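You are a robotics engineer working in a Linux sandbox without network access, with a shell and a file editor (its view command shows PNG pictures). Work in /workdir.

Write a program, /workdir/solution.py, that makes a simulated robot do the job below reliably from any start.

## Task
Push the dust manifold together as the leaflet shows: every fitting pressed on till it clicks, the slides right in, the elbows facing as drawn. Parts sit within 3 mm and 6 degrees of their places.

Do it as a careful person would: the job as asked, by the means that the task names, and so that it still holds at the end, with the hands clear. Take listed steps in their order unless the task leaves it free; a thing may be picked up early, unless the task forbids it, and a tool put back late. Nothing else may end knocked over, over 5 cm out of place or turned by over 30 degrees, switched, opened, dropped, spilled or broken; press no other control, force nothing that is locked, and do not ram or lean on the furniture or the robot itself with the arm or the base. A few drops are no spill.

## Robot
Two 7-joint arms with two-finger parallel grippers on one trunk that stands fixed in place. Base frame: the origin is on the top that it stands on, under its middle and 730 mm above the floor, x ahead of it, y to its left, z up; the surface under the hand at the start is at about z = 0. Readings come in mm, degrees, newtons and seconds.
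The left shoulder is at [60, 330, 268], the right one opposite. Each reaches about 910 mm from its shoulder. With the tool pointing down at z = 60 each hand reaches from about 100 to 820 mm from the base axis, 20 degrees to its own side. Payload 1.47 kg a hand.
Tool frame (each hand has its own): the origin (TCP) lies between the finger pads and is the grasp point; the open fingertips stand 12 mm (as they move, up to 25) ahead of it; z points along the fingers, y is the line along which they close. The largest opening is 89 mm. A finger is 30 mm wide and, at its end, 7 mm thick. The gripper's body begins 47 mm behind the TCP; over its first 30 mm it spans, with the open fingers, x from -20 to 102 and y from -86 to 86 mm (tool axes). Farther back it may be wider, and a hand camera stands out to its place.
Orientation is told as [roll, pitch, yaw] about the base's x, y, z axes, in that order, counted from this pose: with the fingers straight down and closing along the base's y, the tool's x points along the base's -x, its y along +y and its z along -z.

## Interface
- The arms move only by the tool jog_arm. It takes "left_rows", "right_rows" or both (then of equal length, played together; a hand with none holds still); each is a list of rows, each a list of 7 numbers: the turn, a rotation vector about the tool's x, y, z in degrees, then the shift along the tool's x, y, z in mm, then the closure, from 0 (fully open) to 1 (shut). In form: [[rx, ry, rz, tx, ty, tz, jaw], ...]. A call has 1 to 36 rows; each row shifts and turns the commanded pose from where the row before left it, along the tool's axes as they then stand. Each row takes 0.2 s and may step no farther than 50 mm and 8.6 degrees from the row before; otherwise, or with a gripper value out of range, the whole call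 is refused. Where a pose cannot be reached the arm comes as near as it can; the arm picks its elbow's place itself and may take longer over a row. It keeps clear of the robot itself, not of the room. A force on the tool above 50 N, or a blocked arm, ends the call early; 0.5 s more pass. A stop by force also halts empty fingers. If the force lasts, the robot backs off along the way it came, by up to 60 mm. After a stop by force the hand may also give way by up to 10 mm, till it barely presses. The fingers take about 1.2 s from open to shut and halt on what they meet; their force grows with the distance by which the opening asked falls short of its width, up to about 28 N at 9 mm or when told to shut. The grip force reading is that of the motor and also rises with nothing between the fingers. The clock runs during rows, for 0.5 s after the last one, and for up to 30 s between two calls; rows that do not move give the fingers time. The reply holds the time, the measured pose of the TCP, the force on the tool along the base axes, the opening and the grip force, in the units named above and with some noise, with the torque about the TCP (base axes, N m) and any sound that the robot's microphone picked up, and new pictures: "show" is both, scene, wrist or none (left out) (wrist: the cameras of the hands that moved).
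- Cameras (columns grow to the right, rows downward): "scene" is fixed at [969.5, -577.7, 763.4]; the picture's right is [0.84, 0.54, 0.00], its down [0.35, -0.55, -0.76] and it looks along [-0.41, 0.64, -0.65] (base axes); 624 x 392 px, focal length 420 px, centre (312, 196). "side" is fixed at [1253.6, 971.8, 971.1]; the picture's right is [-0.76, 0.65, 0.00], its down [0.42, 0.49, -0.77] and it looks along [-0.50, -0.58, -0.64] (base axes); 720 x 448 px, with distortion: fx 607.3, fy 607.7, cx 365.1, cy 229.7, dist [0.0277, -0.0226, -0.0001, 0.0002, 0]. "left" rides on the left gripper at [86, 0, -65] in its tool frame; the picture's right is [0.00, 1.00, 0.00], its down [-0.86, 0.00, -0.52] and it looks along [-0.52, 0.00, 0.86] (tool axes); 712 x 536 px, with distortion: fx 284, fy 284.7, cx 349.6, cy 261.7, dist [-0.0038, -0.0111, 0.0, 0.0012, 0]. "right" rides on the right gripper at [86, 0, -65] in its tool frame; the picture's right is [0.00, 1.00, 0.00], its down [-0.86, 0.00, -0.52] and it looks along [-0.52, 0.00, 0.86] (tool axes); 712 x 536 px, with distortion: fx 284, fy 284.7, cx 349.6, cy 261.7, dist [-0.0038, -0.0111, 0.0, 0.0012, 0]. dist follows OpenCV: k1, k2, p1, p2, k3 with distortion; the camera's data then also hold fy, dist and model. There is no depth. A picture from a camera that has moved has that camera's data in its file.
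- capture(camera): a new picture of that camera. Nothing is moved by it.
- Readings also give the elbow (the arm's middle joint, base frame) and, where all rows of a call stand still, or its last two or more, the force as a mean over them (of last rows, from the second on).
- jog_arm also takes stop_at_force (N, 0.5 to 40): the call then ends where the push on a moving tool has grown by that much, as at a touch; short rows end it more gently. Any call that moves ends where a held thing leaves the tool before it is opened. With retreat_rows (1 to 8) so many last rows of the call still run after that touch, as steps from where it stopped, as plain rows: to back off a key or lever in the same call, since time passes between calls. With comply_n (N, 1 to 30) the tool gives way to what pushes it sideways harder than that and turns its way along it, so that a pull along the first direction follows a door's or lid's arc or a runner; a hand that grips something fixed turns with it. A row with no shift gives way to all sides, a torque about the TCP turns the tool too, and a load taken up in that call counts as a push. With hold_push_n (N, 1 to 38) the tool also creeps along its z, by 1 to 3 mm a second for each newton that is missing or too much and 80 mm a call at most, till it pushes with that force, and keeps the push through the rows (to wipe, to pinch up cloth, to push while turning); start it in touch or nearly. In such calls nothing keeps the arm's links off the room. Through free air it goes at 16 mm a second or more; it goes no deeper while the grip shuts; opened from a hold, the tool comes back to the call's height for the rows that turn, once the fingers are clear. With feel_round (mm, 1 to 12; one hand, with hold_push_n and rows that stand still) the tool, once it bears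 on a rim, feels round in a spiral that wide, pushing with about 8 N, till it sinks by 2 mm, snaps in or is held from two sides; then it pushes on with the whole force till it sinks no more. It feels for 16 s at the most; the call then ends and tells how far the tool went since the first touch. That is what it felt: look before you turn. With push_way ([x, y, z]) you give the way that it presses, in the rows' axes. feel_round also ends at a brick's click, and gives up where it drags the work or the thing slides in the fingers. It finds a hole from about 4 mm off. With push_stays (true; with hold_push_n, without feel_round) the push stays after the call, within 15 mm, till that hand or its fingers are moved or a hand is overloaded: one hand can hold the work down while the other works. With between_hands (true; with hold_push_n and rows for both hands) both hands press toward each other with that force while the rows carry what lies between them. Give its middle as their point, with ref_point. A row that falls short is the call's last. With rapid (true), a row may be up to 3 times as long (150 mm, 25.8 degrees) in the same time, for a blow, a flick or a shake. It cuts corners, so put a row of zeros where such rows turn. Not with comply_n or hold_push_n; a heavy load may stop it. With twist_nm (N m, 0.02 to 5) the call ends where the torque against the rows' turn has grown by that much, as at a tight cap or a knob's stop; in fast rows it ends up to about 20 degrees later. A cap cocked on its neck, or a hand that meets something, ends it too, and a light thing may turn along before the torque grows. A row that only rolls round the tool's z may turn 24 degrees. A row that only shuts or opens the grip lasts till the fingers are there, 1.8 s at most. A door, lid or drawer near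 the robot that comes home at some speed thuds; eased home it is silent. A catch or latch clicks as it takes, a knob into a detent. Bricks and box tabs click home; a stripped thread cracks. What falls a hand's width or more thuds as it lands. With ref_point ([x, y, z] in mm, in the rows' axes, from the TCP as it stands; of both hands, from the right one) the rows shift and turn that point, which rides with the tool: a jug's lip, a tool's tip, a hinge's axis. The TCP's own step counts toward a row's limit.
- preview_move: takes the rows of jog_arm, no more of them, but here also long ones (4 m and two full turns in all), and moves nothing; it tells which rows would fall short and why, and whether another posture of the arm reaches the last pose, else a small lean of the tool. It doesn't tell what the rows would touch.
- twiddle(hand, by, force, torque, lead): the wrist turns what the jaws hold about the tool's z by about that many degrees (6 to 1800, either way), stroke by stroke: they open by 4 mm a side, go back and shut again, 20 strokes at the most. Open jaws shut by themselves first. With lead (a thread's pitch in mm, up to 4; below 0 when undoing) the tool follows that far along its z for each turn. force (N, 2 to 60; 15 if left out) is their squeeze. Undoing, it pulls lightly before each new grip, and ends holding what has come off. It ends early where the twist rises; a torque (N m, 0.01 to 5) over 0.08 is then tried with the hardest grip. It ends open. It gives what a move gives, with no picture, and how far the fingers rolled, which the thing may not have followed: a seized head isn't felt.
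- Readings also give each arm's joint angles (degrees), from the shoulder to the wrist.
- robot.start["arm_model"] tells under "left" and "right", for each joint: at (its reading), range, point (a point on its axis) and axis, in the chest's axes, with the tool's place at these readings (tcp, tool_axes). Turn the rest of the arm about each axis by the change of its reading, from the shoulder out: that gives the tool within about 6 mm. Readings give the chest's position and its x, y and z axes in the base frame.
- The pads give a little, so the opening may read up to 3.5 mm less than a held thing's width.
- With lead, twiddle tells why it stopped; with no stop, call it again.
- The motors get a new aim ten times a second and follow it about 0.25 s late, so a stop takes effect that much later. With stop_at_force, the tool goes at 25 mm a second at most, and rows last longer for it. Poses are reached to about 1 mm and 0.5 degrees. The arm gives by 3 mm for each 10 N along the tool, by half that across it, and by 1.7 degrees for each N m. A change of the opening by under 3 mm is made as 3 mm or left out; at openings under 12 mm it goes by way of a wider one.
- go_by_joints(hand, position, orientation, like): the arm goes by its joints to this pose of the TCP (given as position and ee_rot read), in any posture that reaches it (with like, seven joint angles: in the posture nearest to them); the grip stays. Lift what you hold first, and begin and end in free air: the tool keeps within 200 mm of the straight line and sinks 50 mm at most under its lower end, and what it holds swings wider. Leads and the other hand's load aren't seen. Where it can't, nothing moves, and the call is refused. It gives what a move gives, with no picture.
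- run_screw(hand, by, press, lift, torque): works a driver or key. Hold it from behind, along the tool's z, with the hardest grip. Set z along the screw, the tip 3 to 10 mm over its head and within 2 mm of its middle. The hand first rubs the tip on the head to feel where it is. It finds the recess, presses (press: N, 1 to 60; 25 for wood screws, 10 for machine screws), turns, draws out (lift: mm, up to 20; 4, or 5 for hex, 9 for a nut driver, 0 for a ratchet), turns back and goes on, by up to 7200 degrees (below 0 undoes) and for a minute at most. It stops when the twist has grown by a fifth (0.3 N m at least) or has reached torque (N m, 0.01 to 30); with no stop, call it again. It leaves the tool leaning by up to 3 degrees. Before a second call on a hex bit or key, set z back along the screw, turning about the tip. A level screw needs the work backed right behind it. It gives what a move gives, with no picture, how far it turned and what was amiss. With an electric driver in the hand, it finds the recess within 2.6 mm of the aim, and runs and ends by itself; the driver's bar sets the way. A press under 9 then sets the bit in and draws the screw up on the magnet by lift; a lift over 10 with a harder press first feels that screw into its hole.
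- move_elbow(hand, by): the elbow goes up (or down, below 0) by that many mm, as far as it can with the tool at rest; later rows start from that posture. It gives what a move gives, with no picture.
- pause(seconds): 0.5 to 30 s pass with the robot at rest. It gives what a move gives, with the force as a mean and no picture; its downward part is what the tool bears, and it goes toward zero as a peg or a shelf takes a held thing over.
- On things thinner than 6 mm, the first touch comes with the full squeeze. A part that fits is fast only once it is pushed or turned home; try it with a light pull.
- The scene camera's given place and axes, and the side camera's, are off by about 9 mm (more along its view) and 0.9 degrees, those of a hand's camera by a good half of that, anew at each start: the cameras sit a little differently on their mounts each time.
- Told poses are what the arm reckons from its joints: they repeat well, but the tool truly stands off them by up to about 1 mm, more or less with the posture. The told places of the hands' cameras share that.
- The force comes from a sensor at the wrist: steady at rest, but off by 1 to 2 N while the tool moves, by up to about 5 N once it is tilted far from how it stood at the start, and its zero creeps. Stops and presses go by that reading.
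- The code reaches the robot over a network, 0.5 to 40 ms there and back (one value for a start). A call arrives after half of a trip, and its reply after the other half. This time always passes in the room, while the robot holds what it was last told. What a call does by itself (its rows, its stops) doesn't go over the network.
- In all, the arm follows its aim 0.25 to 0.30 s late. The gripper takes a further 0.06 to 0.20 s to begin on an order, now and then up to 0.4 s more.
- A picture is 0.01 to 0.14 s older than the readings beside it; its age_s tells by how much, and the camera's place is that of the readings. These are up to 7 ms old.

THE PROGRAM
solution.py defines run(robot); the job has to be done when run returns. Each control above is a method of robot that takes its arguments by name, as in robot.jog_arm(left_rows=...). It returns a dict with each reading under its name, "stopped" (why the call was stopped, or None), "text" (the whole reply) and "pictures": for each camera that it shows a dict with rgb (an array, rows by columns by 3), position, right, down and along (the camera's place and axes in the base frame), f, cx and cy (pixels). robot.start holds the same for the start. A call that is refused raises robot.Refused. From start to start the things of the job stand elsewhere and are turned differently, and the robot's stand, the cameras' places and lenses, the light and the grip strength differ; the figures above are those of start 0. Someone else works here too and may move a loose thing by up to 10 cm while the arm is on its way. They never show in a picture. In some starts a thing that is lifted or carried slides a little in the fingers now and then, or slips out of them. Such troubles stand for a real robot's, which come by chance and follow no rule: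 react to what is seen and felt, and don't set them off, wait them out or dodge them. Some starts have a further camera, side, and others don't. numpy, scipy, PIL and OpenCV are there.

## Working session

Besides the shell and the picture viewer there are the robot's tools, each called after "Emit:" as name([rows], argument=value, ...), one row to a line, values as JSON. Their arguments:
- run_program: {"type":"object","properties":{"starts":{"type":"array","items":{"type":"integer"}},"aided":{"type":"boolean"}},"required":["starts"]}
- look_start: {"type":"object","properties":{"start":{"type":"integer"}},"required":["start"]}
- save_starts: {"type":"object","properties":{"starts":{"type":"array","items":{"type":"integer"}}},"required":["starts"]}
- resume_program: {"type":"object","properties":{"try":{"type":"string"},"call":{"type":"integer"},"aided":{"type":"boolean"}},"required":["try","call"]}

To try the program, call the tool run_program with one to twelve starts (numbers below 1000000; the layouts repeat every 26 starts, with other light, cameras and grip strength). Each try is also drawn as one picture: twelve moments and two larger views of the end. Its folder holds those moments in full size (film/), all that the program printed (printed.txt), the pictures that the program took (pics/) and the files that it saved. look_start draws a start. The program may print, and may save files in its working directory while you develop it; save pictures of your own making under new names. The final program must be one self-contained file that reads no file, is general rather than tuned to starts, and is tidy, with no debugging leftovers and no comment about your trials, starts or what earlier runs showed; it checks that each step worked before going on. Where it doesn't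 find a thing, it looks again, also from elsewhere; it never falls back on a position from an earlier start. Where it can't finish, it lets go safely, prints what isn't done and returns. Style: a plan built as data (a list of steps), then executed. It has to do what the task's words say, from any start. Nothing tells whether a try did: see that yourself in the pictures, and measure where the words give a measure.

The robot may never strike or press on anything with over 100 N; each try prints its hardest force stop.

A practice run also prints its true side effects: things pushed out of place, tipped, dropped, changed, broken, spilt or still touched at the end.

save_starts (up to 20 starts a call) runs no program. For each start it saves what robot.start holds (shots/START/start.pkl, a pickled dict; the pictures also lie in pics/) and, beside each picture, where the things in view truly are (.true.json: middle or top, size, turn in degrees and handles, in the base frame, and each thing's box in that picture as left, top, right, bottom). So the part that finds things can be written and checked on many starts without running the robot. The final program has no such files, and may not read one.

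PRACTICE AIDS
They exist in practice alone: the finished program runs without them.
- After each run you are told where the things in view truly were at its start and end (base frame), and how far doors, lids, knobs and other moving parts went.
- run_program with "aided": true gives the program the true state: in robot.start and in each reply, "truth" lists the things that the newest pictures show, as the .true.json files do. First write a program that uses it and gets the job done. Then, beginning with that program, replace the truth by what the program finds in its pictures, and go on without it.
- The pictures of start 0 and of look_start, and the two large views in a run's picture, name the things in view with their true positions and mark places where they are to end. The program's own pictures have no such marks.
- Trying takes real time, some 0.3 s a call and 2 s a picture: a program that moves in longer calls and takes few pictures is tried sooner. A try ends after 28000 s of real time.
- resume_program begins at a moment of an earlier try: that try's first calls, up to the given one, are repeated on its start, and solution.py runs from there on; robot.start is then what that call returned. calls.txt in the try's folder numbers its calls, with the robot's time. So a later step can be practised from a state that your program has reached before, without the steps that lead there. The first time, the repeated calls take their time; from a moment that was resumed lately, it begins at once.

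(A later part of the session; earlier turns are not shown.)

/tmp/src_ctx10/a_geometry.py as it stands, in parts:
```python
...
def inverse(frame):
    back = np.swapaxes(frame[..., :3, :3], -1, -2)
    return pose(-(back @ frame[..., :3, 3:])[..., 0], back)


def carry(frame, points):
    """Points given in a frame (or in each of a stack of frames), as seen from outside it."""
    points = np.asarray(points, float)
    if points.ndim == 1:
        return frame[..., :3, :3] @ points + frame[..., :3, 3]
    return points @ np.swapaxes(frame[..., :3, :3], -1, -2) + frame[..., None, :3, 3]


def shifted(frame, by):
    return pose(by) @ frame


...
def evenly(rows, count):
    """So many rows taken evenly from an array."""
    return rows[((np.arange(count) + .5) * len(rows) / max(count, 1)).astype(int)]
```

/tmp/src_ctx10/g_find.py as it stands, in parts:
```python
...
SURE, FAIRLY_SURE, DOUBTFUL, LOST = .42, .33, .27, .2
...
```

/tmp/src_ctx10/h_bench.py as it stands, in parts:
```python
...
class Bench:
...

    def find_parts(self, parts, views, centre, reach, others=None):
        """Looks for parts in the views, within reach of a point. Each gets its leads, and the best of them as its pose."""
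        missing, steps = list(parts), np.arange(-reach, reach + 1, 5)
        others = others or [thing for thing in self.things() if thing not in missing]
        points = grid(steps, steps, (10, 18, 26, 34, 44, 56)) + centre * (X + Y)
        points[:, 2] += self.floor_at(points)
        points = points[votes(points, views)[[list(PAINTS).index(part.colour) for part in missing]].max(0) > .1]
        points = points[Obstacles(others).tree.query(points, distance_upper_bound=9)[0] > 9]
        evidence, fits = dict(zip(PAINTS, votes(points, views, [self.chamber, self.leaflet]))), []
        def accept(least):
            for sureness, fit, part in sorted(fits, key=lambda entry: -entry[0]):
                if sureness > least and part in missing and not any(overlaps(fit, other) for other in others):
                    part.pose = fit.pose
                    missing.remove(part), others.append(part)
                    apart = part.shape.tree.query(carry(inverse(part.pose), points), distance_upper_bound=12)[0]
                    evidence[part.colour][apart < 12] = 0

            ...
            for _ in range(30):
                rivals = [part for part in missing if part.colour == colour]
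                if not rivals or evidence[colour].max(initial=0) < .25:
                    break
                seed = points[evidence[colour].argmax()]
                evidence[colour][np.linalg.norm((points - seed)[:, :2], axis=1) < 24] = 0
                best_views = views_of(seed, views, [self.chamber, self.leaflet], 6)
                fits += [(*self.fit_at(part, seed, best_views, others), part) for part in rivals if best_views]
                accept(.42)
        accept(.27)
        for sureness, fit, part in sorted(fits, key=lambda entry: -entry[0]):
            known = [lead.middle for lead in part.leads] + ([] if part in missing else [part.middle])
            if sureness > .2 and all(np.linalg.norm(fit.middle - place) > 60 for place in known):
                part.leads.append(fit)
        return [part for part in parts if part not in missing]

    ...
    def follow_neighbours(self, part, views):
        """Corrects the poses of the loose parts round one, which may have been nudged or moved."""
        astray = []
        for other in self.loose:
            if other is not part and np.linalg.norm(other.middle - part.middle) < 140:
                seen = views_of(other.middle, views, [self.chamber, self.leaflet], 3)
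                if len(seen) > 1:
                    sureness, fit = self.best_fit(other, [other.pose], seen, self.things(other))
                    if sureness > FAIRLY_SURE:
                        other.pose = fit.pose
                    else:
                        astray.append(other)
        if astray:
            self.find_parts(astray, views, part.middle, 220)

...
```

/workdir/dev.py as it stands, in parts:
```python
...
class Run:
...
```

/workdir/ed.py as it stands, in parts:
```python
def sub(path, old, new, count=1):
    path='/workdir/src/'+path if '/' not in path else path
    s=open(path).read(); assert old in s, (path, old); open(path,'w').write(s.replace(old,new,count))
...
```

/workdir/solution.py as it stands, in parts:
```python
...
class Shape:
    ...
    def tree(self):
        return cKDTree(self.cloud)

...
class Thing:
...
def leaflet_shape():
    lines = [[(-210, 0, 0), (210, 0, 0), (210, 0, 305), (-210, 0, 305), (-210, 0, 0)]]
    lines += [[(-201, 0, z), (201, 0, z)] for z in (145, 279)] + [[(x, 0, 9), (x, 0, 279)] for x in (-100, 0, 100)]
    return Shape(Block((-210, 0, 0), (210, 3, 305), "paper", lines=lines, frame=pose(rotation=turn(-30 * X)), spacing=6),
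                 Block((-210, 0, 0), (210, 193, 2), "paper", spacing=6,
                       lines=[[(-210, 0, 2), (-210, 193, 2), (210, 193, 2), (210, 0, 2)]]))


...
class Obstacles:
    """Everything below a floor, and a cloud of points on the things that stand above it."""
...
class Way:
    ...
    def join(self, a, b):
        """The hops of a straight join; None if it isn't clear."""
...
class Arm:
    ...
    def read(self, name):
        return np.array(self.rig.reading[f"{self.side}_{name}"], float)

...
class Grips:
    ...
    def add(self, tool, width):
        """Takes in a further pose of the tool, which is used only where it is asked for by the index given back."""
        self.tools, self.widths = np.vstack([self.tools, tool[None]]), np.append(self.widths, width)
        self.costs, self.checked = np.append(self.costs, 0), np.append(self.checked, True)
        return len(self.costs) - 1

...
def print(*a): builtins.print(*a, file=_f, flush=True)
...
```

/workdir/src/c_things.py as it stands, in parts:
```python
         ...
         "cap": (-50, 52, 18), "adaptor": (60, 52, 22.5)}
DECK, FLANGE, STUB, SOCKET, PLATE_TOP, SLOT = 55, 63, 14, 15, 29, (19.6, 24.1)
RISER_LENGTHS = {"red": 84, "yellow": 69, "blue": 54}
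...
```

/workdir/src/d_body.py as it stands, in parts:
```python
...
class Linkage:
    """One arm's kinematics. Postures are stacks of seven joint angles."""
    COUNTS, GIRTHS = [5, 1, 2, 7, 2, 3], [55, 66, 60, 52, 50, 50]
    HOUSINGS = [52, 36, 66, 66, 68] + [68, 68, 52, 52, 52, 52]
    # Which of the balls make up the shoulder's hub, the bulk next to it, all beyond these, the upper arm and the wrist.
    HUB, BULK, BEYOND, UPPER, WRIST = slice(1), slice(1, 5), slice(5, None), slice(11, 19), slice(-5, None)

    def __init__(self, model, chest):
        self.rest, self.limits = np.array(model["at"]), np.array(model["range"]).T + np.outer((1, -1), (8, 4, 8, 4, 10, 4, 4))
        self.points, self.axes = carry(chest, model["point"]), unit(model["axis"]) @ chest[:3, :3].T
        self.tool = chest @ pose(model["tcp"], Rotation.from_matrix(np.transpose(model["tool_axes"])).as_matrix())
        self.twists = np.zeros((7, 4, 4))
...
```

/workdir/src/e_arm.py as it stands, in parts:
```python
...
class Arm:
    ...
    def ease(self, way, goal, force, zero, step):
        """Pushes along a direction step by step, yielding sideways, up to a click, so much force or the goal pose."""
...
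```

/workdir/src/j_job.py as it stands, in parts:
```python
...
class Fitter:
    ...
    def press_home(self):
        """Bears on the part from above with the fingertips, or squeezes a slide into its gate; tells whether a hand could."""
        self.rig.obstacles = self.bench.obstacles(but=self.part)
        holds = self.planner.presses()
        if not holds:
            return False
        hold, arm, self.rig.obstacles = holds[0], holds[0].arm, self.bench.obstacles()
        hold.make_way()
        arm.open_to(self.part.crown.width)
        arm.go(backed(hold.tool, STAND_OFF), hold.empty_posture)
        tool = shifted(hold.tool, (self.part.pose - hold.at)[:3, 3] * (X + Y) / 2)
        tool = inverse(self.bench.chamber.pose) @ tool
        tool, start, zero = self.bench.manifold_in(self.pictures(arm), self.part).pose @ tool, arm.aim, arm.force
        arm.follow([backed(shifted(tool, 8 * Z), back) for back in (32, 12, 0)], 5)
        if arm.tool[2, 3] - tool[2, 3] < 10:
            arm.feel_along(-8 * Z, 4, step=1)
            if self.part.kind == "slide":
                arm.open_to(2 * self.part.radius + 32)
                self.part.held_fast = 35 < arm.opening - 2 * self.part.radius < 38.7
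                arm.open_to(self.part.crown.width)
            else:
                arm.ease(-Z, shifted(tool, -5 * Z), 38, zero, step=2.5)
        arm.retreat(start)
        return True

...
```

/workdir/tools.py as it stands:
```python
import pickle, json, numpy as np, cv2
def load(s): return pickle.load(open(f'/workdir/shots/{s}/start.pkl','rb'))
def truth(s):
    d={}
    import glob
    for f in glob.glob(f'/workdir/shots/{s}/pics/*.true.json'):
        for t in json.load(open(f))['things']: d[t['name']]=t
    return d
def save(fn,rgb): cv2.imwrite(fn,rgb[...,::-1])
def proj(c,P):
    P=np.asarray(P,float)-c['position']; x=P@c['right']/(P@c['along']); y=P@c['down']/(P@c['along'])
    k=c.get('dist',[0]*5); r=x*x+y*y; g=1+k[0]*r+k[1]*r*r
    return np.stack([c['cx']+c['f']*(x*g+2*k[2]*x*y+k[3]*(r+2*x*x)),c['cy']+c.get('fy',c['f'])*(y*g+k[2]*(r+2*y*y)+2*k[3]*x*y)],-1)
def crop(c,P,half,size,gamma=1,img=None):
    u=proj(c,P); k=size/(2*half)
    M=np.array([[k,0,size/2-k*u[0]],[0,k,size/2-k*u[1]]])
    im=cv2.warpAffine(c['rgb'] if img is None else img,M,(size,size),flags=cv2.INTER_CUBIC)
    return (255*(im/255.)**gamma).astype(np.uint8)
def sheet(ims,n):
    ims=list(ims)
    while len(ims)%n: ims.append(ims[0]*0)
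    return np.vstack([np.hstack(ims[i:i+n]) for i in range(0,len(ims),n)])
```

```bash
cd /workdir && export OMP_NUM_THREADS=1 OPENBLAS_NUM_THREADS=1 && cat > lay.py <<'E'
from dev import *
best={}
for d in sorted(glob.glob('runs/0*')):
    if not os.path.exists(d+'/states.pkl'): continue
    n=int(d.split('start')[1]); 
    try:
        R=Run(d.split('/')[1]); e=list(R.steps.values())[0]
    except Exception: continue
    if list(R.steps)[0]!='adaptor' or 'pegs' not in e['poses']: continue
    if 'def resumed' in open(d+'/solution.py').read(): continue
    best[n%26]=(d.split('/')[1],e,R)
for k in sorted(best):
    d,e,R=best[k]; O=Obstacles([Thing('l',leaflet_shape(),e['poses']['leaflet'])],-1e3)
    print(k,d,[round(O.tree.query(R.K[h].shoulder+40*Z)[0]) for h in('left','right')],end=' | ')
open('layruns.txt','w').write(' '.join(best[k][0] for k in sorted(best)))
E
python lay.py; echo; cat t66.py
```

```text
0 028_start156 [129, 203] | 1 028_start157 [143, 459] | 2 028_start158 [192, 98] | 3 028_start159 [153, 122] | 4 031_start160 [148, 422] | 5 031_start161 [117, 211] | 6 031_start162 [143, 129] | 7 031_start163 [115, 427] | 8 032_start164 [114, 158] | 9 026_start139 [258, 342] | 10 037_start192 [124, 210] | 11 032_start167 [141, 442] | 12 032_start168 [140, 131] | 13 036_start169 [143, 443] | 14 038_start222 [144, 132] | 15 036_start171 [118, 244] | 16 036_start172 [107, 272] | 17 026_start147 [146, 138] | 18 037_start174 [146, 422] | 19 037_start175 [144, 460] | 20 038_start176 [143, 439] | 21 038_start177 [134, 393] | 22 038_start178 [123, 154] | 23 026_start153 [140, 406] | 24 026_start154 [504, 116] | 25 023_start155 [109, 208] | 
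# replay of the survey's find_parts: t66.py [-v] run...
from dev import *
import sys
V='-v' in sys.argv
_fa=Bench.fit_at
def fa(s,part,seed,views,others):
    r=_fa(s,part,seed,views,others)
    if V: print('   ',part.name,seed,'%.2f'%r[0],r[1].middle.round(),'tilt %.0f'%angle_between(r[1].pose[:3,2],Z))
    return r
Bench.fit_at=fa
for d in [a for a in sys.argv[1:] if a[0]!='-']:
    R=Run(d); ns=[n for n,e in R.pics.items() if e['stack'][:1]==['survey'] and e['side']!='scene']; first=max(ns)+1
    b=R.bench(first); views=[]; T={}
    for n in ns:
        R.pics[n]['cams']=R.pics[first]['cams']; views.append(R.view(n))
        for t in R.pics[n]['truth'] or []: T[t['name']]=t
    for p in b.parts.values(): p.pose=None
    b.pegs=[]; t0=time.time()
    b.find_parts(b.parts.values(),b.balanced(views),b.chamber.middle,800)
    bad=[]
    for p in b.parts.values():
        t=T.get(tname(p))
        if p.pose is None: bad.append(p.name+' missing')
        elif t and (np.linalg.norm(p.middle-t['centre'])>6 or abs(angle_between(p.pose[:3,2],Z)-t['tilt'])>12): bad.append('%s %s tilt %.0f/%s leads %s'%(p.name,(p.middle-t['centre']).round(),angle_between(p.pose[:3,2],Z),t['tilt'],[np.linalg.norm(l.middle-t['centre']).round() for l in p.leads]))
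    print(d,'%.0fs'%(time.time()-t0),bad,flush=True)
```

```bash
cd /workdir && export OMP_NUM_THREADS=1 OPENBLAS_NUM_THREADS=1 && python t66.py -v 038_start176 | cut -c1-100; cat src/g_find.py
```

```text
    cap [ 384.35 -134.8    26.  ] 0.59 [ 385. -151.   16.] tilt 18
    adaptor [494.35 330.2   65.  ] 0.13 [488. 333.  89.] tilt 14
    large elbow [494.35 330.2   65.  ] 0.17 [485. 332.  85.] tilt 1
    medium elbow [494.35 330.2   65.  ] 0.17 [489. 329.  84.] tilt 17
    small elbow [494.35 330.2   65.  ] 0.18 [482. 328.  77.] tilt 6
    adaptor [584.35 165.2   73.  ] 0.09 [583. 167.  89.] tilt 9
    large elbow [584.35 165.2   73.  ] 0.16 [584. 161.  88.] tilt 15
    medium elbow [584.35 165.2   73.  ] 0.20 [589. 162.  90.] tilt 87
    small elbow [584.35 165.2   73.  ] 0.16 [588. 165.  86.] tilt 91
    adaptor [419.35 -14.8   34.  ] 0.55 [428. -32.  32.] tilt 100
    large elbow [419.35 -14.8   34.  ] 0.00 [430. -32.  31.] tilt 93
    medium elbow [419.35 -14.8   34.  ] 0.29 [422. -36.  30.] tilt 103
    small elbow [419.35 -14.8   34.  ] 0.27 [416. -30.  35.] tilt 107
    large elbow [489.35 215.2   65.  ] 0.11 [492. 219.  87.] tilt 8
    medium elbow [489.35 215.2   65.  ] 0.13 [489. 221.  80.] tilt 1
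    small elbow [489.35 215.2   65.  ] 0.16 [489. 220.  80.] tilt 19
    large elbow [579.35 275.2   65.  ] 0.12 [589. 271.  87.] tilt 101
    medium elbow [579.35 275.2   65.  ] 0.00 [581. 279.  80.] tilt 0
    small elbow [579.35 275.2   65.  ] 0.12 [583. 280.  78.] tilt 9
    large elbow [519.35 730.2   44.  ] 0.43 [538. 724.  19.] tilt 108
    medium elbow [519.35 730.2   44.  ] 0.33 [539. 725.  26.] tilt 106
    small elbow [519.35 730.2   44.  ] 0.28 [538. 726.  30.] tilt 99
    medium elbow [399.35 -49.8   34.  ] 0.31 [421. -34.  31.] tilt 104
    small elbow [399.35 -49.8   34.  ] 0.50 [428. -33.  28.] tilt 32
    medium elbow [619.35 535.2   56.  ] 0.47 [598. 521.  37.] tilt 2
    small elbow [619.35 535.2   56.  ] 0.28 [601. 516.  38.] tilt 18
    small elbow [459.35 -24.8   26.  ] 0.26 [436. -32.  32.] tilt 34
    small elbow [639.35 665.2   34.  ] 0.48 [623. 648.  23.] tilt 105
    red gate [549.35 -24.8   56.  ] 0.53 [537. -37.  31.] tilt 0
    red slide [549.35 -24.8   56.  ] 0.25 [531. -28.  24.] tilt 63
    large riser [549.35 -24.8   56.  ] 0.09 [537. -43.  56.] tilt 24
    red slide [669.35  40.2   18.  ] 0.61 [647.  42.  20.] tilt 1
    large riser [669.35  40.2   18.  ] 0.18 [649.  37.  27.] tilt 102
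    large riser [529.35 -39.8   10.  ] 0.08 [536. -43.  55.] tilt 25
    large riser [714.35 500.2   44.  ] 0.47 [719. 516.  26.] tilt 101
    yellow gate [504.35  70.2   34.  ] 0.60 [505.  55.  31.] tilt 0
    yellow slide [504.35  70.2   34.  ] 0.26 [514.  59.  30.] tilt 46
    medium riser [504.35  70.2   34.  ] 0.12 [496.  62.  27.] tilt 90
    yellow slide [ 684.35 -124.8    26.  ] 0.53 [ 668. -115.   20.] tilt 1
    medium riser [ 684.35 -124.8    26.  ] 0.14 [ 671. -114.   20.] tilt 87
    medium riser [409.35 505.2   44.  ] 0.41 [400. 500.  25.] tilt 98
    medium riser [519.35  90.2   56.  ] 0.07 [504.  60.  41.] tilt 51
    medium riser [509.35  20.2   10.  ] 0.07 [503.  35.  29.] tilt 118
    medium riser [484.35  30.2   10.  ] 0.10 [494.  53.  27.] tilt 91
    medium riser [529.35  35.2   10.  ] 0.09 [506.  52.  52.] tilt 20
    medium riser [514.35 120.2   73.  ] 0.06 [527. 116. 107.] tilt 42
    medium riser [479.35  70.2   56.  ] 0.11 [493.  53.  26.] tilt 92
    medium riser [494.35  95.2   56.  ] 0.08 [500.  68.  24.] tilt 91
    medium riser [ 669.35 -144.8    56.  ] 0.00 [ 671. -117.   16.] tilt 90
    blue gate [ 579.35 -139.8    44.  ] 0.42 [ 587. -150.   32.] tilt 1
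    blue slide [ 579.35 -139.8    44.  ] 0.21 [ 598. -148.   27.] tilt 61
    small riser [ 579.35 -139.8    44.  ] 0.09 [ 587. -149.   26.] tilt 3
    blue slide [639.35  -9.8   26.  ] 0.49 [665. -21.  20.] tilt 1
    small riser [639.35  -9.8   26.  ] 0.18 [663. -22.  15.] tilt 86
    small riser [644.35 575.2   34.  ] 0.45 [639. 576.  24.] tilt 96
038_start176 51s []


# ---------------------------------------------------------------- finding things

CLOSING_IN = 3, 2.5, 2, 1.4, 1, .7
SURE, FAIRLY_SURE, DOUBTFUL, LOST = .42, .33, .27, .2


def grid(xs, ys, zs=(0,)):
    return np.stack(np.meshgrid(xs, ys, zs), -1).reshape(-1, 3).astype(float)


def yawed(rotations, step, span=360):
    """Each of the rotations, turned about the vertical in steps."""
    return (turn(np.arange(0, span, step)[:, None] * Z)[:, None] @ np.asarray(rotations)).reshape(-1, 3, 3)


def resting(shape, rotations, spots):
    """Poses in which the shape, turned each way, has its middle over each spot and its lowest point on it."""
    places = -rotations @ shape.middle
    places[:, 2] = -(rotations[:, 2] @ shape.hull.T).min(1)
    return pose(places + spots[:, None], rotations).reshape(-1, 4, 4)


def best_fits(thing, poses, views, others, slacks, count=200):
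    """Copies of the thing fitted from each of the poses, with their support, the best first."""
    fits = []
    for start in poses:
        fit = replace(thing, pose=start)
        refine([fit], views, slacks, others, count)
        fits.append((support(fit, views, others, slacks[-1]), fit))
    return sorted(fits, key=lambda pair: -pair[0])


def fit_near(part, views, others):
    """The best fit of a part that may have shifted and tipped from its pose; a pinched one only along the pads."""
    if part.stiffness == PINCHED:
        steps = np.arange(-18, 19, 3)
        tips, shifts = np.arange(-40, 41, 4)[:, None] * part.axes[:, 1], grid(steps, [0], steps) @ part.axes.T
    else:
        tips = np.vstack([np.zeros(3)] + [angle * spread(angle ** 2 // 4) for angle in (8, 16, 24, 32)])
        part, shifts = replace(part, stiffness=FREE), grid(*[np.arange(-12, 13, 3)] * 3)
    poses, scores = scan(part.shape, pose(part.middle, turn(tips)) @ pose(-part.middle) @ part.pose, shifts, views, 2.2)
    return best_fits(part, [part.pose, *poses[distinct(part.shape, poses, scores, 5, 3)]], views, others, CLOSING_IN)[0]


def fit_in(view, thing, others):
    """A thing as one view has it, which may be some mm from where other views have it, since the arms err differently."""
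    thing, slacks = replace(thing, stiffness=STEADY), (4, *CLOSING_IN)
    near = best_fits(thing, [thing.pose], [view], others, slacks, 700)[0]
    if near[0] > SURE:
        return near
    starts = shifted(thing.pose, 5 * level(np.arange(0, 360, 45)) @ view.pose[:3, :3].T)
    far = best_fits(thing, starts, [view], others, slacks, 700)[0]
    return far if far[0] > near[0] + .04 else near


def fits_of_large(thing, rotations, centre, reach, views, others, known=()):
    """The likeliest poses of a large thing within reach of a point on the bench, with those thought of before."""
    steps = np.arange(-reach // 60, reach // 60 + 1) * 60
    spots = grid(steps, steps)
    spots = spots[np.linalg.norm(spots, axis=1) < reach] + centre * (X + Y)
    shifts = grid(np.arange(-25, 26, 10), np.arange(-25, 26, 10))
    poses, scores = scan(thing.shape, resting(thing.shape, rotations, spots), shifts, views, 9)
    return best_fits(thing, [*known, *poses[distinct(thing.shape, poses, scores, 10, 25)]], views, others, (12, 8, 6, 4, 3))


def stances(part):
    """Orientations spread over all that look different."""
    if part.is_round:
        return np.stack([swing(Z, axis) for axis in np.vstack([Z, -Z, level(np.arange(0, 360, 10)), spread(260)])])
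    tilts = np.stack([swing(up, Z) for up in np.vstack([np.eye(3), -np.eye(3), spread(120)])])
    return yawed(tilts[azimuth_of(tilts[:, 2]) % 360 < 360 / part.sides], 15)


def look_alikes(part):
    """A part's pose, and those with its ends swapped, which can be mistaken for it."""
    flips = [X - Z] if part.kind == "elbow" else [X] if part.is_round else [X, Y]
    return [part.pose] + [part.pose @ turned_about(part.shape.middle, 180 * unit(axis)) for axis in flips]


def overlaps(a, b):
    """Whether two things, where they are thought to be, take up the same room."""
    if np.linalg.norm(a.middle - b.middle) > a.shape.radius + b.shape.radius:
        return False
    a, b = sorted((a, b), key=lambda thing: thing.shape.radius)
    apart = b.shape.tree.query(carry(inverse(b.pose) @ a.pose, evenly(a.shape.points, 150)), distance_upper_bound=4)[0]
    return np.isfinite(apart).mean() > .3


def views_of(point, views, others, count):
    """The views that show a point best, from directions that differ."""
    views = [view for view in views if view.sees(point[None], others)[0]]
    rays = unit([view.eye - point for view in views]).reshape(-1, 3)
    merits, chosen = np.array([min(view.scale_at(point), 1.6) * view.local(point)[2] / np.linalg.norm(view.eye - point)
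                               for view in views]), []
    for _ in range(min(count, len(views))):
        chosen.append(merits.argmax())
        merits *= np.minimum(angle_between(rays, rays[chosen[-1]]) / 40, 1)
    return [views[i] for i in dict.fromkeys(chosen)]


def votes(points, views, others=()):
    """For each paint and point, from 0 to 1, how far the views agree that the point has that paint."""
    sums, weights = np.zeros((len(PAINTS), len(points)), np.float32), np.full(len(points), .7)
    for view in views:
        seen = view.sees(points, others)
        columns, rows = np.round(view.project(points[seen])).astype(int).T
        weight = np.minimum((350 / np.linalg.norm(points[seen] - view.eye, axis=1)) ** 3, 1.5)
        sums[:, seen] += view.paints[:, rows, columns] * weight / 255
        weights[seen] += weight
    return sums / weights


def dip(profile):
    """How far a profile sinks between higher values on both sides."""
    return (np.minimum(np.maximum.accumulate(profile), np.maximum.accumulate(profile[::-1])[::-1]) - profile).max()


def slot_shade(gate, view, others):
    """How many pixels high a view shows the side of a gate where its slot should be, and how dark a band runs along it."""
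    r = gate.radius
    face = carry(gate.pose, grid([*np.linspace(-.8, .8, 9) * r, -r - 5.2, r + 5.2], [-r - 8], np.linspace(16.5, 26.7, 18)))
    pixels, seen = view.project(face).reshape(11, 18, 2).astype(np.float32), view.sees(face, others).reshape(11, 18).all(1)
    if seen[:9].sum() < 4 or not seen[9:].any() or angle_between(view.eye - face.mean(0), -gate.pose[:3, 1]) > 78:
        return 0.0, 0.0
    light = 2 * np.log(cv2.remap(view.image, pixels, None, cv2.INTER_LINEAR).max(2) + .02)
    middle, margins = np.median(light[:9][seen[:9]], 0), light[9:][seen[9:]].mean(0)
    height = abs(np.linalg.det([unit(pixels[8, 9] - pixels[0, 9]), pixels[4, -1] - pixels[4, 0]]))
    return height, min(dip(middle), dip(middle - margins))
```

```bash
cd /workdir && python - <<'E'
import glob,re
rows=[]
for f in sorted(glob.glob('runs/02[3-9]*/log.txt')+glob.glob('runs/03*/log.txt')):
    L=open(f).read().split('\n'); cur=''; on=False
    for i,l in enumerate(L):
        s=l.strip()
        if s.startswith('> fit '): cur=s[6:]
        if s.startswith('> press_home'): on=True; P=[]; snap=False; continue
        if on and s.startswith('> inspect'):
            on=False
            if P and 'slide' not in cur:
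                t=[p for p in P if p[5]>2.5]
                rows.append((f[5:17],cur,snap,round(max(p[5] for p in P),1),round(t[0][2]-min(p[2] for p in t),1) if t else None, round(max(((p[0]-t[0][0])**2+(p[1]-t[0][1])**2)**.5 for p in t),1) if t else None))
        m=re.match(r'\. #\d+ \d+s jog (\w) \[(.*?)\] F \[(.*?)\]',s)
        if on and m: P.append(eval(m.group(2))+eval(m.group(3))); snap|='snap' in s
from collections import Counter
print(Counter((r[1].split()[-1],r[2]) for r in rows))
for r in rows:
    if not r[2]: print(r)
import numpy as np
for k in ('small elbow','medium elbow','large elbow'):
    print(k,[r[3:] for r in rows if r[1]==k and r[2]])
E
```

```text
Counter({('elbow', True): 63, ('riser', True): 13, ('elbow', False): 6, ('cap', True): 1})
('023_start155', 'medium elbow', False, 7.5, 2.1, 1.6)
('032_start167', 'small elbow', False, 9.4, 4.6, 4.0)
('032_start167', 'small elbow', False, 13.2, 4.7, 3.6)
('036_start172', 'medium elbow', False, 13.0, 3.6, 2.9)
('038_start177', 'large elbow', False, 12.8, 4.5, 1.9)
('038_start177', 'large elbow', False, 14.7, 3.9, 2.1)
small elbow [(20.6, 1.2, 0.7), (21.7, 1.6, 0.9), (21.3, 1.7, 1.0), (18.4, 1.4, 1.1), (21.1, 1.0, 0.4), (19.6, 1.2, 0.4), (22.4, 0.9, 0.8), (21.5, 1.5, 1.0), (21.0, 1.3, 0.9), (21.1, 1.2, 0.8), (22.6, 1.2, 0.4), (20.5, 4.8, 3.7), (20.2, 1.3, 0.7), (19.5, 1.3, 2.2), (19.4, 1.5, 1.3), (18.9, 1.5, 0.3), (14.6, 3.3, 1.9), (19.5, 1.4, 0.4), (19.6, 1.2, 0.8), (19.6, 1.4, 0.9), (22.5, 1.1, 1.7), (19.4, 1.3, 0.8), (20.6, 1.0, 0.6)]
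medium elbow [(18.4, 1.6, 1.8), (20.7, 4.0, 2.2), (18.3, 1.2, 1.8), (16.8, 1.4, 0.5), (18.9, 1.5, 1.8), (19.4, 1.4, 0.6), (20.0, 1.3, 1.3), (16.8, 1.2, 0.8), (20.3, 1.2, 1.1), (17.6, 1.6, 2.3), (11.7, 3.0, 2.5), (18.7, 1.1, 0.9), (17.6, 1.5, 0.8), (20.5, 2.0, 1.8), (19.8, 1.6, 2.1), (18.1, 1.2, 0.8), (19.5, 1.2, 1.7), (16.7, 1.5, 1.0), (19.7, 1.3, 2.7), (18.5, 1.3, 1.5), (30.1, 9.5, 3.6), (18.3, 1.3, 1.4), (19.3, 3.5, 3.1)]
large elbow [(18.6, 1.3, 1.6), (16.2, 4.2, 2.6), (20.1, 1.2, 1.1), (20.1, 1.3, 1.3), (22.0, 1.4, 1.4), (24.2, 1.2, 1.8), (21.4, 1.5, 1.6), (18.7, 1.1, 1.9), (20.4, 1.3, 1.2), (19.3, 1.4, 0.6), (18.4, 0.9, 0.7), (18.5, 1.5, 0.7), (16.9, 1.5, 1.0), (18.8, 1.2, 0.6), (20.6, 1.4, 1.4), (19.6, 1.1, 1.6), (21.0, 1.4, 0.8)]
```

```bash
cd /workdir && export OMP_NUM_THREADS=1 OPENBLAS_NUM_THREADS=1 && python - <<'E'
from ed import sub
sub('src/g_find.py','''    if np.linalg.norm(a.middle - b.middle) > a.shape.radius + b.shape.radius:
        return False
    a, b = sorted((a, b), key=lambda thing: thing.shape.radius)
    apart = b.shape.tree.query(carry(inverse(b.pose) @ a.pose, evenly(a.shape.points, 150)), distance_upper_bound=4)[0]
    return np.isfinite(apart).mean() > .3
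''','''    distance = np.linalg.norm(a.middle - b.middle)
    if distance > a.shape.radius + b.shape.radius:
        return False
    a, b = sorted((a, b), key=lambda thing: thing.shape.radius)
    apart = b.shape.tree.query(carry(inverse(b.pose) @ a.pose, evenly(a.shape.points, 150)), distance_upper_bound=4)[0]
    return distance < 18 or np.isfinite(apart).mean() > .3
''')
sub('src/h_bench.py','def find_parts(self, parts, views, centre, reach, others=None):','def find_parts(self, parts, views, centre, reach, others=None, at_least=DOUBTFUL):')
sub('src/h_bench.py','''                accept(.42)
        accept(.27)
''','''                accept(SURE)
        accept(at_least)
''')
sub('src/h_bench.py','self.find_parts(astray, views, part.middle, 220)','self.find_parts(astray, views, part.middle, 220, at_least=.38)')
sub('src/j_job.py','arm.ease(-Z, shifted(tool, -5 * Z), 38, zero, step=2.5)','arm.ease(-Z, shifted(tool, -8 * Z), 38, zero, step=2.5)')
sub('src/d_body.py','HOUSINGS = [52, 36, 66, 66, 68]','HOUSINGS = [52, 36, 66, 72, 68]')
E
set -- $(cat layruns.txt); (python mock.py $(echo $@ | cut -d' ' -f1-13) > /tmp/mA.txt 2>&1 &) ; python mock.py $(echo $@ | cut -d' ' -f14-26) > /tmp/mB.txt 2>&1; sleep 60
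```

```text
Still running in the background as job /tmp/bash_jobs.1000/e09c8e6636a6 (pid 32549).
```

```bash
pgrep -f mock.py; sleep 20; cat /tmp/mA.txt /tmp/mB.txt | grep -v '^  calls' | awk '/^==/{printf "\n%s:", $2; next} /FAILED|NONE|HALT|NOHELP|NOPRESS|room|views|REST/{printf " [%s]", substr($0,3,150)}'; echo; grep -c '==' /tmp/mA.txt /tmp/mB.txt
```

```text
028_start156:
028_start157: [yellow slide | 7.9 REST r14/15 r14/15 ] [medium riser | NOHELPER ]
028_start158:
028_start159:
031_start160: [yellow slide | 6.8 REST r14/22 r14/15 ] [medium riser | NOHELPER ]
031_start161:
031_start162:
031_start163: [medium riser | NONE ] [large riser | NOHELPER ]
032_start164:
026_start139:
037_start192: [blue slide | 4.4 REST r14/12 r14/0 ]
032_start167: [large riser | NOHELPER ] [large elbow | NOHELPER ]
032_start168:
036_start169: [yellow slide | 7.6 REST r14/26 r14/30 ] [small riser | NOHELPER ] [large riser | NOHELPER ]
038_start222: [medium elbow | NONE ; 4.1 r39/6 r39/68 l50/69 l50/0 ]
036_start171: [small riser | NONE ; room True ]
036_start172:
026_start147:
037_start174: [adaptor | NOHELPER ] [small riser | NOHELPER ]
037_start175: [medium riser | NOHELPER ]
038_start176: [large riser | 3.3 l40/4 l40/42 r40/69 r40/30 ; NOHELPER ]
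038_start177: [medium riser | NOHELPER ]
038_start178: [small riser | NOHELPER ]
026_start153:
026_start154: [large riser | HALT the right arm finds no clear way ['pick_up', 'take'] ]
023_start155:
/tmp/mA.txt:13
/tmp/mB.txt:13
```

```bash
cd /workdir && ./build.sh final && python - <<'E'
import ast,re,collections
src=open('solution.py').read(); T=ast.parse(src)
names=collections.Counter(re.findall(r'[A-Za-z_]\w*',re.sub(r'""".*?"""|#.*','',src,flags=re.S*0)))
defs=set()
for n in ast.walk(T):
    if isinstance(n,(ast.FunctionDef,ast.ClassDef)): defs.add(n.name)
    elif isinstance(n,ast.alias): defs.add((n.asname or n.name).split('.')[0])
    elif isinstance(n,ast.Name) and isinstance(n.ctx,ast.Store): defs.add(n.id)
    elif isinstance(n,ast.Attribute) and isinstance(n.ctx,ast.Store): defs.add(n.attr)
    elif isinstance(n,ast.arg): defs.add(n.arg)
print('used once:',[d for d in defs if names[d]<2])
print('long lines',sum(len(l)>130 for l in src.split('\n')),max(map(len,src.split('\n'))))
E
cat src/a_geometry.py | head -60; grep -n '#' solution.py | grep -v -- '-----' 
```

```text
2491 solution.py
used once: ['SLOT', 'run']
long lines 14 137
"""Assembles the dust manifold.

Lengths are in mm and angles in degrees; a pose is a 4 x 4 matrix. Every part has its origin in the
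middle of its underside and z up as it sits in the finished manifold. The chamber's front, with the
labels, is its -y side.
"""
from collections import Counter
from contextlib import suppress
from copy import copy
from dataclasses import dataclass, field, replace
from functools import cache, partial, cached_property
from itertools import combinations, combinations_with_replacement, groupby, islice, product

import cv2
import numpy as np
from scipy.spatial import ConvexHull, cKDTree
from scipy.spatial.distance import cdist
from scipy.spatial.transform import Rotation

X, Y, Z = np.eye(3)


# ---------------------------------------------------------------- poses

def unit(v):
    v = np.asarray(v, float)
    return v / np.maximum(np.linalg.norm(v, axis=-1, keepdims=True), 1e-9)


def turn(rotvec):
    return Rotation.from_rotvec(rotvec, degrees=True).as_matrix()


def rotvec_of(rotation):
    return Rotation.from_matrix(rotation).as_rotvec(degrees=True)


def pose(place=(0, 0, 0), rotation=np.eye(3)):
    """One pose, or a stack of them from stacks of places and rotations."""
    place, rotation = np.asarray(place, float), np.asarray(rotation, float)
    out = np.zeros(np.broadcast_shapes(place.shape[:-1], rotation.shape[:-2]) + (4, 4))
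    out[..., :3, :3], out[..., :3, 3], out[..., 3, 3] = rotation, place, 1
    return out


def inverse(frame):
    back = np.swapaxes(frame[..., :3, :3], -1, -2)
    return pose(-(back @ frame[..., :3, 3:])[..., 0], back)


def carry(frame, points):
    """Points given in a frame (or in each of a stack of frames), as seen from outside it."""
    points = np.asarray(points, float)
    if points.ndim == 1:
        return frame[..., :3, :3] @ points + frame[..., :3, 3]
    return points @ np.swapaxes(frame[..., :3, :3], -1, -2) + frame[..., None, :3, 3]


def shifted(frame, by):
    return pose(by) @ frame
116:# A paint is a range each of ln(red / green), ln(green / blue) and the mean ln of the three.
310:# How strongly a fit resists each shift and turn away from the pose that it starts from, and each single step.
316:# The chamber's ports as x, y and pipe radius, and the heights at which things sit on them.
578:    # Which of the balls make up the shoulder's hub, the bulk next to it, all beyond these, the upper arm and the wrist.
697:# A picture that shows nothing of what is sought can also leave a fit without a solution.
701:# The gap that is kept in free air and from a parked arm, and the second to fourth joints of a raised arm.
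1764:    # How far from the fingertips and from the middle of the pads a handle may lie, and at what cost.
```

```bash
cd /workdir && python - <<'E'
from ed import sub
sub('src/c_things.py','DECK, FLANGE, STUB, SOCKET, PLATE_TOP, SLOT = 55, 63, 14, 15, 29, (19.6, 24.1)','DECK, FLANGE, STUB, SOCKET, PLATE_TOP = 55, 63, 14, 15, 29')
E
./build.sh
```

```text
2585 solution.py
```

Emit:
run_program(starts=[179,180,181,188])

```text
start 179: the program ran to its end; ended at 1430 s after 996 calls; force stops 0; side effects: none; picture: runs/039_start179/film.png
truly, at the start (base frame, mm): dust manifold chamber middle [436.0, -2.0, 39.0], turned 118.0 degrees; red gate slide middle [360.0, -204.0, 20.0], turned 45.0 degrees; yellow gate slide middle [228.0, -334.0, 20.0], turned 111.0 degrees; blue gate slide middle [295.0, -278.0, 20.0], turned 175.0 degrees; red blast gate middle [33.0, -191.0, 27.0], turned -5.0 degrees; large riser pipe middle [511.0, 283.0, 31.0], turned 130.0 degrees; large pipe elbow middle [563.0, 214.0, 29.0], turned -21.0 degrees; yellow blast gate middle [273.0, -175.0, 31.0], turned 75.0 degrees; medium riser pipe middle [728.0, 152.0, 27.0], turned -33.0 degrees; medium pipe elbow middle [614.0, 98.0, 26.0], turned -33.0 degrees; blue blast gate middle [140.0, -270.0, 31.0], turned 43.0 degrees; small riser pipe middle [664.0, 366.0, 24.0], turned 134.0 degrees; small pipe elbow middle [823.0, 292.0, 14.0], turned 105.0 degrees; green blanking cap middle [221.0, -83.0, 19.0], turned 18.0 degrees; vacuum hose adaptor middle [112.0, -126.0, 31.0], turned -39.0 degrees; manifold leaflet middle [209.0, 212.0, 133.0], turned 50.0 degrees
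truly, at the end (base frame, mm): dust manifold chamber middle [436.0, -2.0, 39.0], turned 118.0 degrees; red gate slide middle [531.0, -65.0, 93.0], turned 117.0 degrees; yellow gate slide middle [484.0, 28.0, 93.0], turned 117.0 degrees; blue gate slide middle [437.0, 117.0, 93.0], turned 117.0 degrees; red blast gate middle [520.0, -71.0, 85.0], turned 118.0 degrees; large riser pipe middle [520.0, -71.0, 134.0], turned -18.0 degrees; large pipe elbow middle [523.0, -77.0, 195.0], turned 118.0 degrees; yellow blast gate middle [471.0, 22.0, 85.0], turned 118.0 degrees; medium riser pipe middle [471.0, 22.0, 127.0], turned -102.0 degrees; medium pipe elbow middle [476.0, 24.0, 176.0], turned 117.0 degrees; blue blast gate middle [425.0, 110.0, 85.0], turned 118.0 degrees; small riser pipe middle [425.0, 110.0, 119.0], turned 94.0 degrees; small pipe elbow middle [422.0, 115.0, 157.0], turned 119.0 degrees; green blanking cap middle [413.0, -71.0, 73.0], turned 96.0 degrees; vacuum hose adaptor middle [362.0, 27.0, 96.0], turned -92.0 degrees

start 180: the program ran to its end; ended at 1727 s after 1158 calls; force stops 0; side effects: none; picture: runs/039_start180/film.png
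truly, at the start (base frame, mm): dust manifold chamber middle [416.0, -46.0, 39.0], turned 132.0 degrees; red gate slide middle [635.0, -130.0, 20.0], turned 134.0 degrees; yellow gate slide middle [798.0, -231.0, 20.0], turned 70.0 degrees; blue gate slide middle [703.0, -175.0, 20.0], turned -30.0 degrees; red blast gate middle [634.0, -254.0, 31.0], turned -159.0 degrees; large riser pipe middle [8.0, 146.0, 30.0], turned -120.0 degrees; large pipe elbow middle [209.0, 146.0, 29.0], turned 87.0 degrees; yellow blast gate middle [542.0, -206.0, 31.0], turned 134.0 degrees; medium riser pipe middle [208.0, 45.0, 26.0], turned -150.0 degrees; medium pipe elbow middle [288.0, 151.0, 26.0], turned 165.0 degrees; blue blast gate middle [557.0, -351.0, 31.0], turned -172.0 degrees; small riser pipe middle [100.0, 19.0, 19.0], turned -59.0 degrees; small pipe elbow middle [189.0, 316.0, 23.0], turned -38.0 degrees; green blanking cap middle [481.0, -291.0, 19.0], turned 169.0 degrees; vacuum hose adaptor middle [568.0, -426.0, 28.0], turned 176.0 degrees; manifold leaflet middle [263.0, -303.0, 133.0], turned 133.0 degrees
truly, at the end (base frame, mm): dust manifold chamber middle [416.0, -46.0, 39.0], turned 132.0 degrees; red gate slide middle [524.0, -83.0, 93.0], turned 132.0 degrees; yellow gate slide middle [453.0, -5.0, 93.0], turned 132.0 degrees; blue gate slide middle [387.0, 69.0, 93.0], turned 132.0 degrees; red blast gate middle [514.0, -92.0, 85.0], turned 132.0 degrees; large riser pipe middle [514.0, -92.0, 134.0], turned -16.0 degrees; large pipe elbow middle [518.0, -96.0, 195.0], turned 132.0 degrees; yellow blast gate middle [444.0, -14.0, 85.0], turned 132.0 degrees; medium riser pipe middle [444.0, -14.0, 127.0], turned -107.0 degrees; medium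 pipe elbow middle [448.0, -10.0, 176.0], turned 131.0 degrees; blue blast gate middle [377.0, 60.0, 85.0], turned 132.0 degrees; small riser pipe middle [377.0, 60.0, 119.0], turned 157.0 degrees; small pipe elbow middle [373.0, 65.0, 157.0], turned 132.0 degrees; green blanking cap middle [411.0, -118.0, 73.0], turned 153.0 degrees; vacuum hose adaptor middle [337.0, -36.0, 96.0], turned -123.0 degrees

start 181: the program ran to its end; ended at 1517 s after 1025 calls; force stops 0; side effects: none; picture: runs/039_start181/film.png
truly, at the start (base frame, mm): dust manifold chamber middle [496.0, 156.0, 39.0], turned -8.0 degrees; red gate slide middle [666.0, -149.0, 18.0], turned -6.0 degrees; yellow gate slide middle [637.0, -263.0, 20.0], turned -61.0 degrees; blue gate slide middle [594.0, -183.0, 20.0], turned 87.0 degrees; red blast gate middle [384.0, -249.0, 31.0], turned 120.0 degrees; large riser pipe middle [574.0, 394.0, 31.0], turned -80.0 degrees; large pipe elbow middle [461.0, 374.0, 29.0], turned 64.0 degrees; yellow blast gate middle [502.0, -94.0, 31.0], turned 87.0 degrees; medium riser pipe middle [484.0, 313.0, 26.0], turned -105.0 degrees; medium pipe elbow middle [552.0, 301.0, 27.0], turned -123.0 degrees; blue blast gate middle [592.0, -101.0, 31.0], turned 107.0 degrees; small riser pipe middle [440.0, 605.0, 15.0], turned -72.0 degrees; small pipe elbow middle [642.0, 472.0, 23.0], turned 168.0 degrees; green blanking cap middle [386.0, -139.0, 19.0], turned -28.0 degrees; vacuum hose adaptor middle [516.0, -264.0, 31.0], turned -45.0 degrees; manifold leaflet middle [201.0, 60.0, 133.0], turned 93.0 degrees
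truly, at the end (base frame, mm): dust manifold chamber middle [496.0, 156.0, 39.0], turned -8.0 degrees; red gate slide middle [389.0, 116.0, 93.0], turned -9.0 degrees; yellow gate slide middle [493.0, 100.0, 93.0], turned -9.0 degrees; blue gate slide middle [592.0, 86.0, 93.0], turned -8.0 degrees; red blast gate middle [391.0, 129.0, 85.0], turned -9.0 degrees; large riser pipe middle [391.0, 129.0, 134.0], turned -90.0 degrees; large pipe elbow middle [385.0, 130.0, 195.0], turned -9.0 degrees; yellow blast gate middle [495.0, 114.0, 85.0], turned -8.0 degrees; medium riser pipe middle [495.0, 114.0, 127.0], turned -98.0 degrees; medium pipe elbow middle [494.0, 108.0, 176.0], turned -6.0 degrees; blue blast gate middle [594.0, 100.0, 85.0], turned -8.0 degrees; small riser pipe middle [594.0, 100.0, 119.0], turned -36.0 degrees; small pipe elbow middle [599.0, 99.0, 157.0], turned -8.0 degrees; green blanking cap middle [454.0, 215.0, 73.0], turned -133.0 degrees; vacuum hose adaptor middle [562.0, 199.0, 96.0], turned -98.0 degrees

start 188: the program ran to its end; ended at 1438 s after 987 calls; force stops 0; side effects: none; picture: runs/039_start188/film.png
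truly, at the start (base frame, mm): dust manifold chamber middle [438.0, 20.0, 39.0], turned 175.0 degrees; red gate slide middle [536.0, -234.0, 20.0], turned 98.0 degrees; yellow gate slide middle [517.0, -429.0, 20.0], turned 125.0 degrees; blue gate slide middle [617.0, -316.0, 17.0], turned -79.0 degrees; red blast gate middle [327.0, -425.0, 31.0], turned 172.0 degrees; large riser pipe middle [332.0, 380.0, 29.0], turned 18.0 degrees; large pipe elbow middle [522.0, 442.0, 20.0], turned 162.0 degrees; yellow blast gate middle [401.0, -247.0, 31.0], turned 100.0 degrees; medium riser pipe middle [448.0, 214.0, 27.0], turned -71.0 degrees; medium pipe elbow middle [506.0, 312.0, 26.0], turned 133.0 degrees; blue blast gate middle [432.0, -446.0, 31.0], turned -73.0 degrees; small riser pipe middle [384.0, 346.0, 24.0], turned -166.0 degrees; small pipe elbow middle [577.0, 386.0, 23.0], turned 147.0 degrees; green blanking cap middle [314.0, -314.0, 19.0], turned 159.0 degrees; vacuum hose adaptor middle [540.0, -297.0, 31.0], turned 8.0 degrees; pipe fitting board middle [454.0, 277.0, 11.0], turned 95.0 degrees
truly, at the end (base frame, mm): dust manifold chamber middle [438.0, 19.0, 39.0], turned 175.0 degrees; red gate slide middle [542.0, 65.0, 93.0], turned 175.0 degrees; yellow gate slide middle [438.0, 75.0, 93.0], turned 175.0 degrees; blue gate slide middle [338.0, 85.0, 93.0], turned 175.0 degrees; red blast gate middle [542.0, 52.0, 85.0], turned 175.0 degrees; large riser pipe middle [542.0, 52.0, 134.0], turned -110.0 degrees; large pipe elbow middle [547.0, 51.0, 195.0], turned 175.0 degrees; yellow blast gate middle [437.0, 62.0, 85.0], turned 175.0 degrees; medium riser pipe middle [437.0, 62.0, 127.0], turned 86.0 degrees; medium pipe elbow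 middle [437.0, 68.0, 176.0], turned 176.0 degrees; blue blast gate middle [337.0, 71.0, 85.0], turned 175.0 degrees; small riser pipe middle [337.0, 71.0, 119.0], turned -93.0 degrees; small pipe elbow middle [332.0, 71.0, 157.0], turned 175.0 degrees; green blanking cap middle [483.0, -37.0, 73.0], turned -45.0 degrees; vacuum hose adaptor middle [373.0, -27.0, 96.0], turned -66.0 degrees
```

```bash
cd /workdir && ./ov.sh 039 330; grep -h 'leant' runs/039*/log.txt | cut -c1-160
```

```text
== 039_start179
  1054 small elbow | 14.4 l32/33 l32/75 ; press_home
  1155 medium elbow | 3.6 l39/6 l39/52 r35/54 r35/0 ; press_home
  1285 large elbow | 4.0 l47/6 l47/53 r47/53 r47/0
  1396 The manifold is complete. | 
  1397 real 1706 cpu 159 calls 996 pics 164 | 
== 039_start180
  65 adaptor | 4.3 r52/2 r52/61 l36/44 l36/15
  467 blue slide | 2.8 r14/15 r14/15 ; 513 HALT slide_in the blue slide or its seat has moved ; 4.3 r14/1 r14/0
  613 yellow slide | 14.0 r14/30 r14/30 ; 633 LEAN ; 634 LEAN ; 635 LEAN ; 636 LEAN
  710 red slide | 2.2 r14/15 r14/15 ; 733 HALT pick_up the red slide could not be gripped ; 3.9 r14/1 r14/0
  828 small riser | 4.5 r25/39 r25/45 ; 850 HALT sighting the small riser is not where it was ; 5.5 r25/39 r25/45 ; press_home
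  1026 large riser | 4.6 r40/25 r40/75 ; 1065 HALT pick_up go_by_joints was refused: it found no way there; nothing moved ; 5.7 r40/25 r40/75 ; 1109 HALT pick_up go_by_joints was refused: it found no way there; nothing moved ; 6.0 r47/10 r47/50 l40/57 l40/0
  1232 small elbow | 5.2 r32/13 r32/46 l28/66 l28/33
  1347 medium elbow | 3.8 r39/3 r39/57 l35/60 l35/0 ; press_home
  1494 large elbow | 4.4 r47/5 r47/47 l47/59 l47/0
  1619 The manifold is complete. | 
  1620 real 1965 cpu 220 calls 1152 pics 183 | 
== 039_start181
  748 small riser | 4.6 l32/5 l32/46 r25/44 r25/15
  985 small elbow | 7.0 l32/43 l32/79 r28/87 r28/15 ; 1095 insp 2.3/0.2 ; press_home
  1125 medium elbow | 3.6 l39/13 l39/61 r35/46 r35/15 ; 1168 HALT sighting the medium elbow is not where it was ; 4.6 r39/29 r39/60 l35/31 l35/15 ; 1300 insp 4.0/1.4 ; press_home
  1330 large elbow | 4.1 l47/11 l47/69 r43/67 r43/0 ; 1427 insp 2.7/0.4 ; press_home
  1465 The manifold is complete. | 
  1466 real 1825 cpu 209 calls 1025 pics 181 | 
== 039_start188
  621 red slide | 2.2 r14/0 r14/0 ; 650 LEAN ; 652 LEAN ; 661 LEAN ; 668 LEAN ; 675 LEAN ; 676 LEAN ; 677 LEAN ; 678 LEAN
  730 small riser | 5.5 l32/18 l32/50 r25/54 r25/15
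  904 large riser | 4.1 l40/52 l40/45 ; 952 HALT check_grasp the large riser slipped out of the fingers ; 966 unconfirmed ; tour ; 6.0 l40/45 l40/60
  1070 small elbow | 3.8 l32/2 l32/56 r28/63 r28/15
  1175 medium elbow | 3.9 l39/12 l39/73 r35/62 r35/0 ; press_home
  1407 The manifold is complete. | 
  1408 real 1706 cpu 167 calls 985 pics 181 | 
     . #432 663s jog r [818.7, -238.0, 46.4] F [-0.7, 0.0, 0.0] w 24.8 stop=6   the right forearm leant on something, up to 12 N
     . #433 664s jog r [817.9, -237.3, 45.2] F [-0.6, 0.1, 0.1] w 14.0    the right forearm leant on something, up to 10 N
     . #434 665s jog r [818.2, -237.4, 48.8] F [-0.7, -0.1, -0.2] w 14.0    the right forearm leant on something, up to 9 N
     . #435 668s jog r [817.9, -237.9, 114.2] F [-0.4, 0.4, -0.3] w 14.0    the right forearm leant on something, up to 5 N
     . #451 645s jog r [550.9, 160.7, 118.6] F [0.3, 0.5, -0.3] w 14.0 stop=5   the right upper arm leant on something, up to 7 N
       . #452 648s go_ l [478.3, 336.5, 137.8] F [0.6, 0.7, 1.4] w 67.2  dq 2  the right upper arm leant on something, up to 7 N
       . #455 650s jog r [554.1, 162.4, 124.7] F [-0.5, -0.1, -1.2] w 14.0 stop=5  STOP stopped in row 1 (right hand): the arm was blocked (upper arm on somethi
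       . #458 653s jog r [547.1, 164.1, 141.5] F [0.3, 0.4, -0.5] w 14.0 stop=5  STOP stopped in row 3 (right hand): the arm was blocked (upper arm on something
       . #461 657s jog r [546.4, 163.5, 137.3] F [0.3, 0.4, -0.4] w 14.0 stop=5  STOP stopped in row 8 (right hand): the arm was blocked (upper arm on something
       . #462 661s jog r [550.9, 160.3, 120.1] F [0.3, 0.5, -0.1] w 14.0 stop=3   the right upper arm leant on something, up to 21 N hardest press of base, trun
       . #463 662s jog r [550.5, 158.8, 118.6] F [0.3, 0.4, -0.1] w 14.0    the right upper arm leant on something, up to 19 N hardest press of base, trunk or a
       . #464 663s jog r [550.7, 157.0, 118.4] F [0.1, 0.5, -0.3] w 14.0    the right upper arm leant on something, up to 6 N hardest press of base, trunk or ar
```

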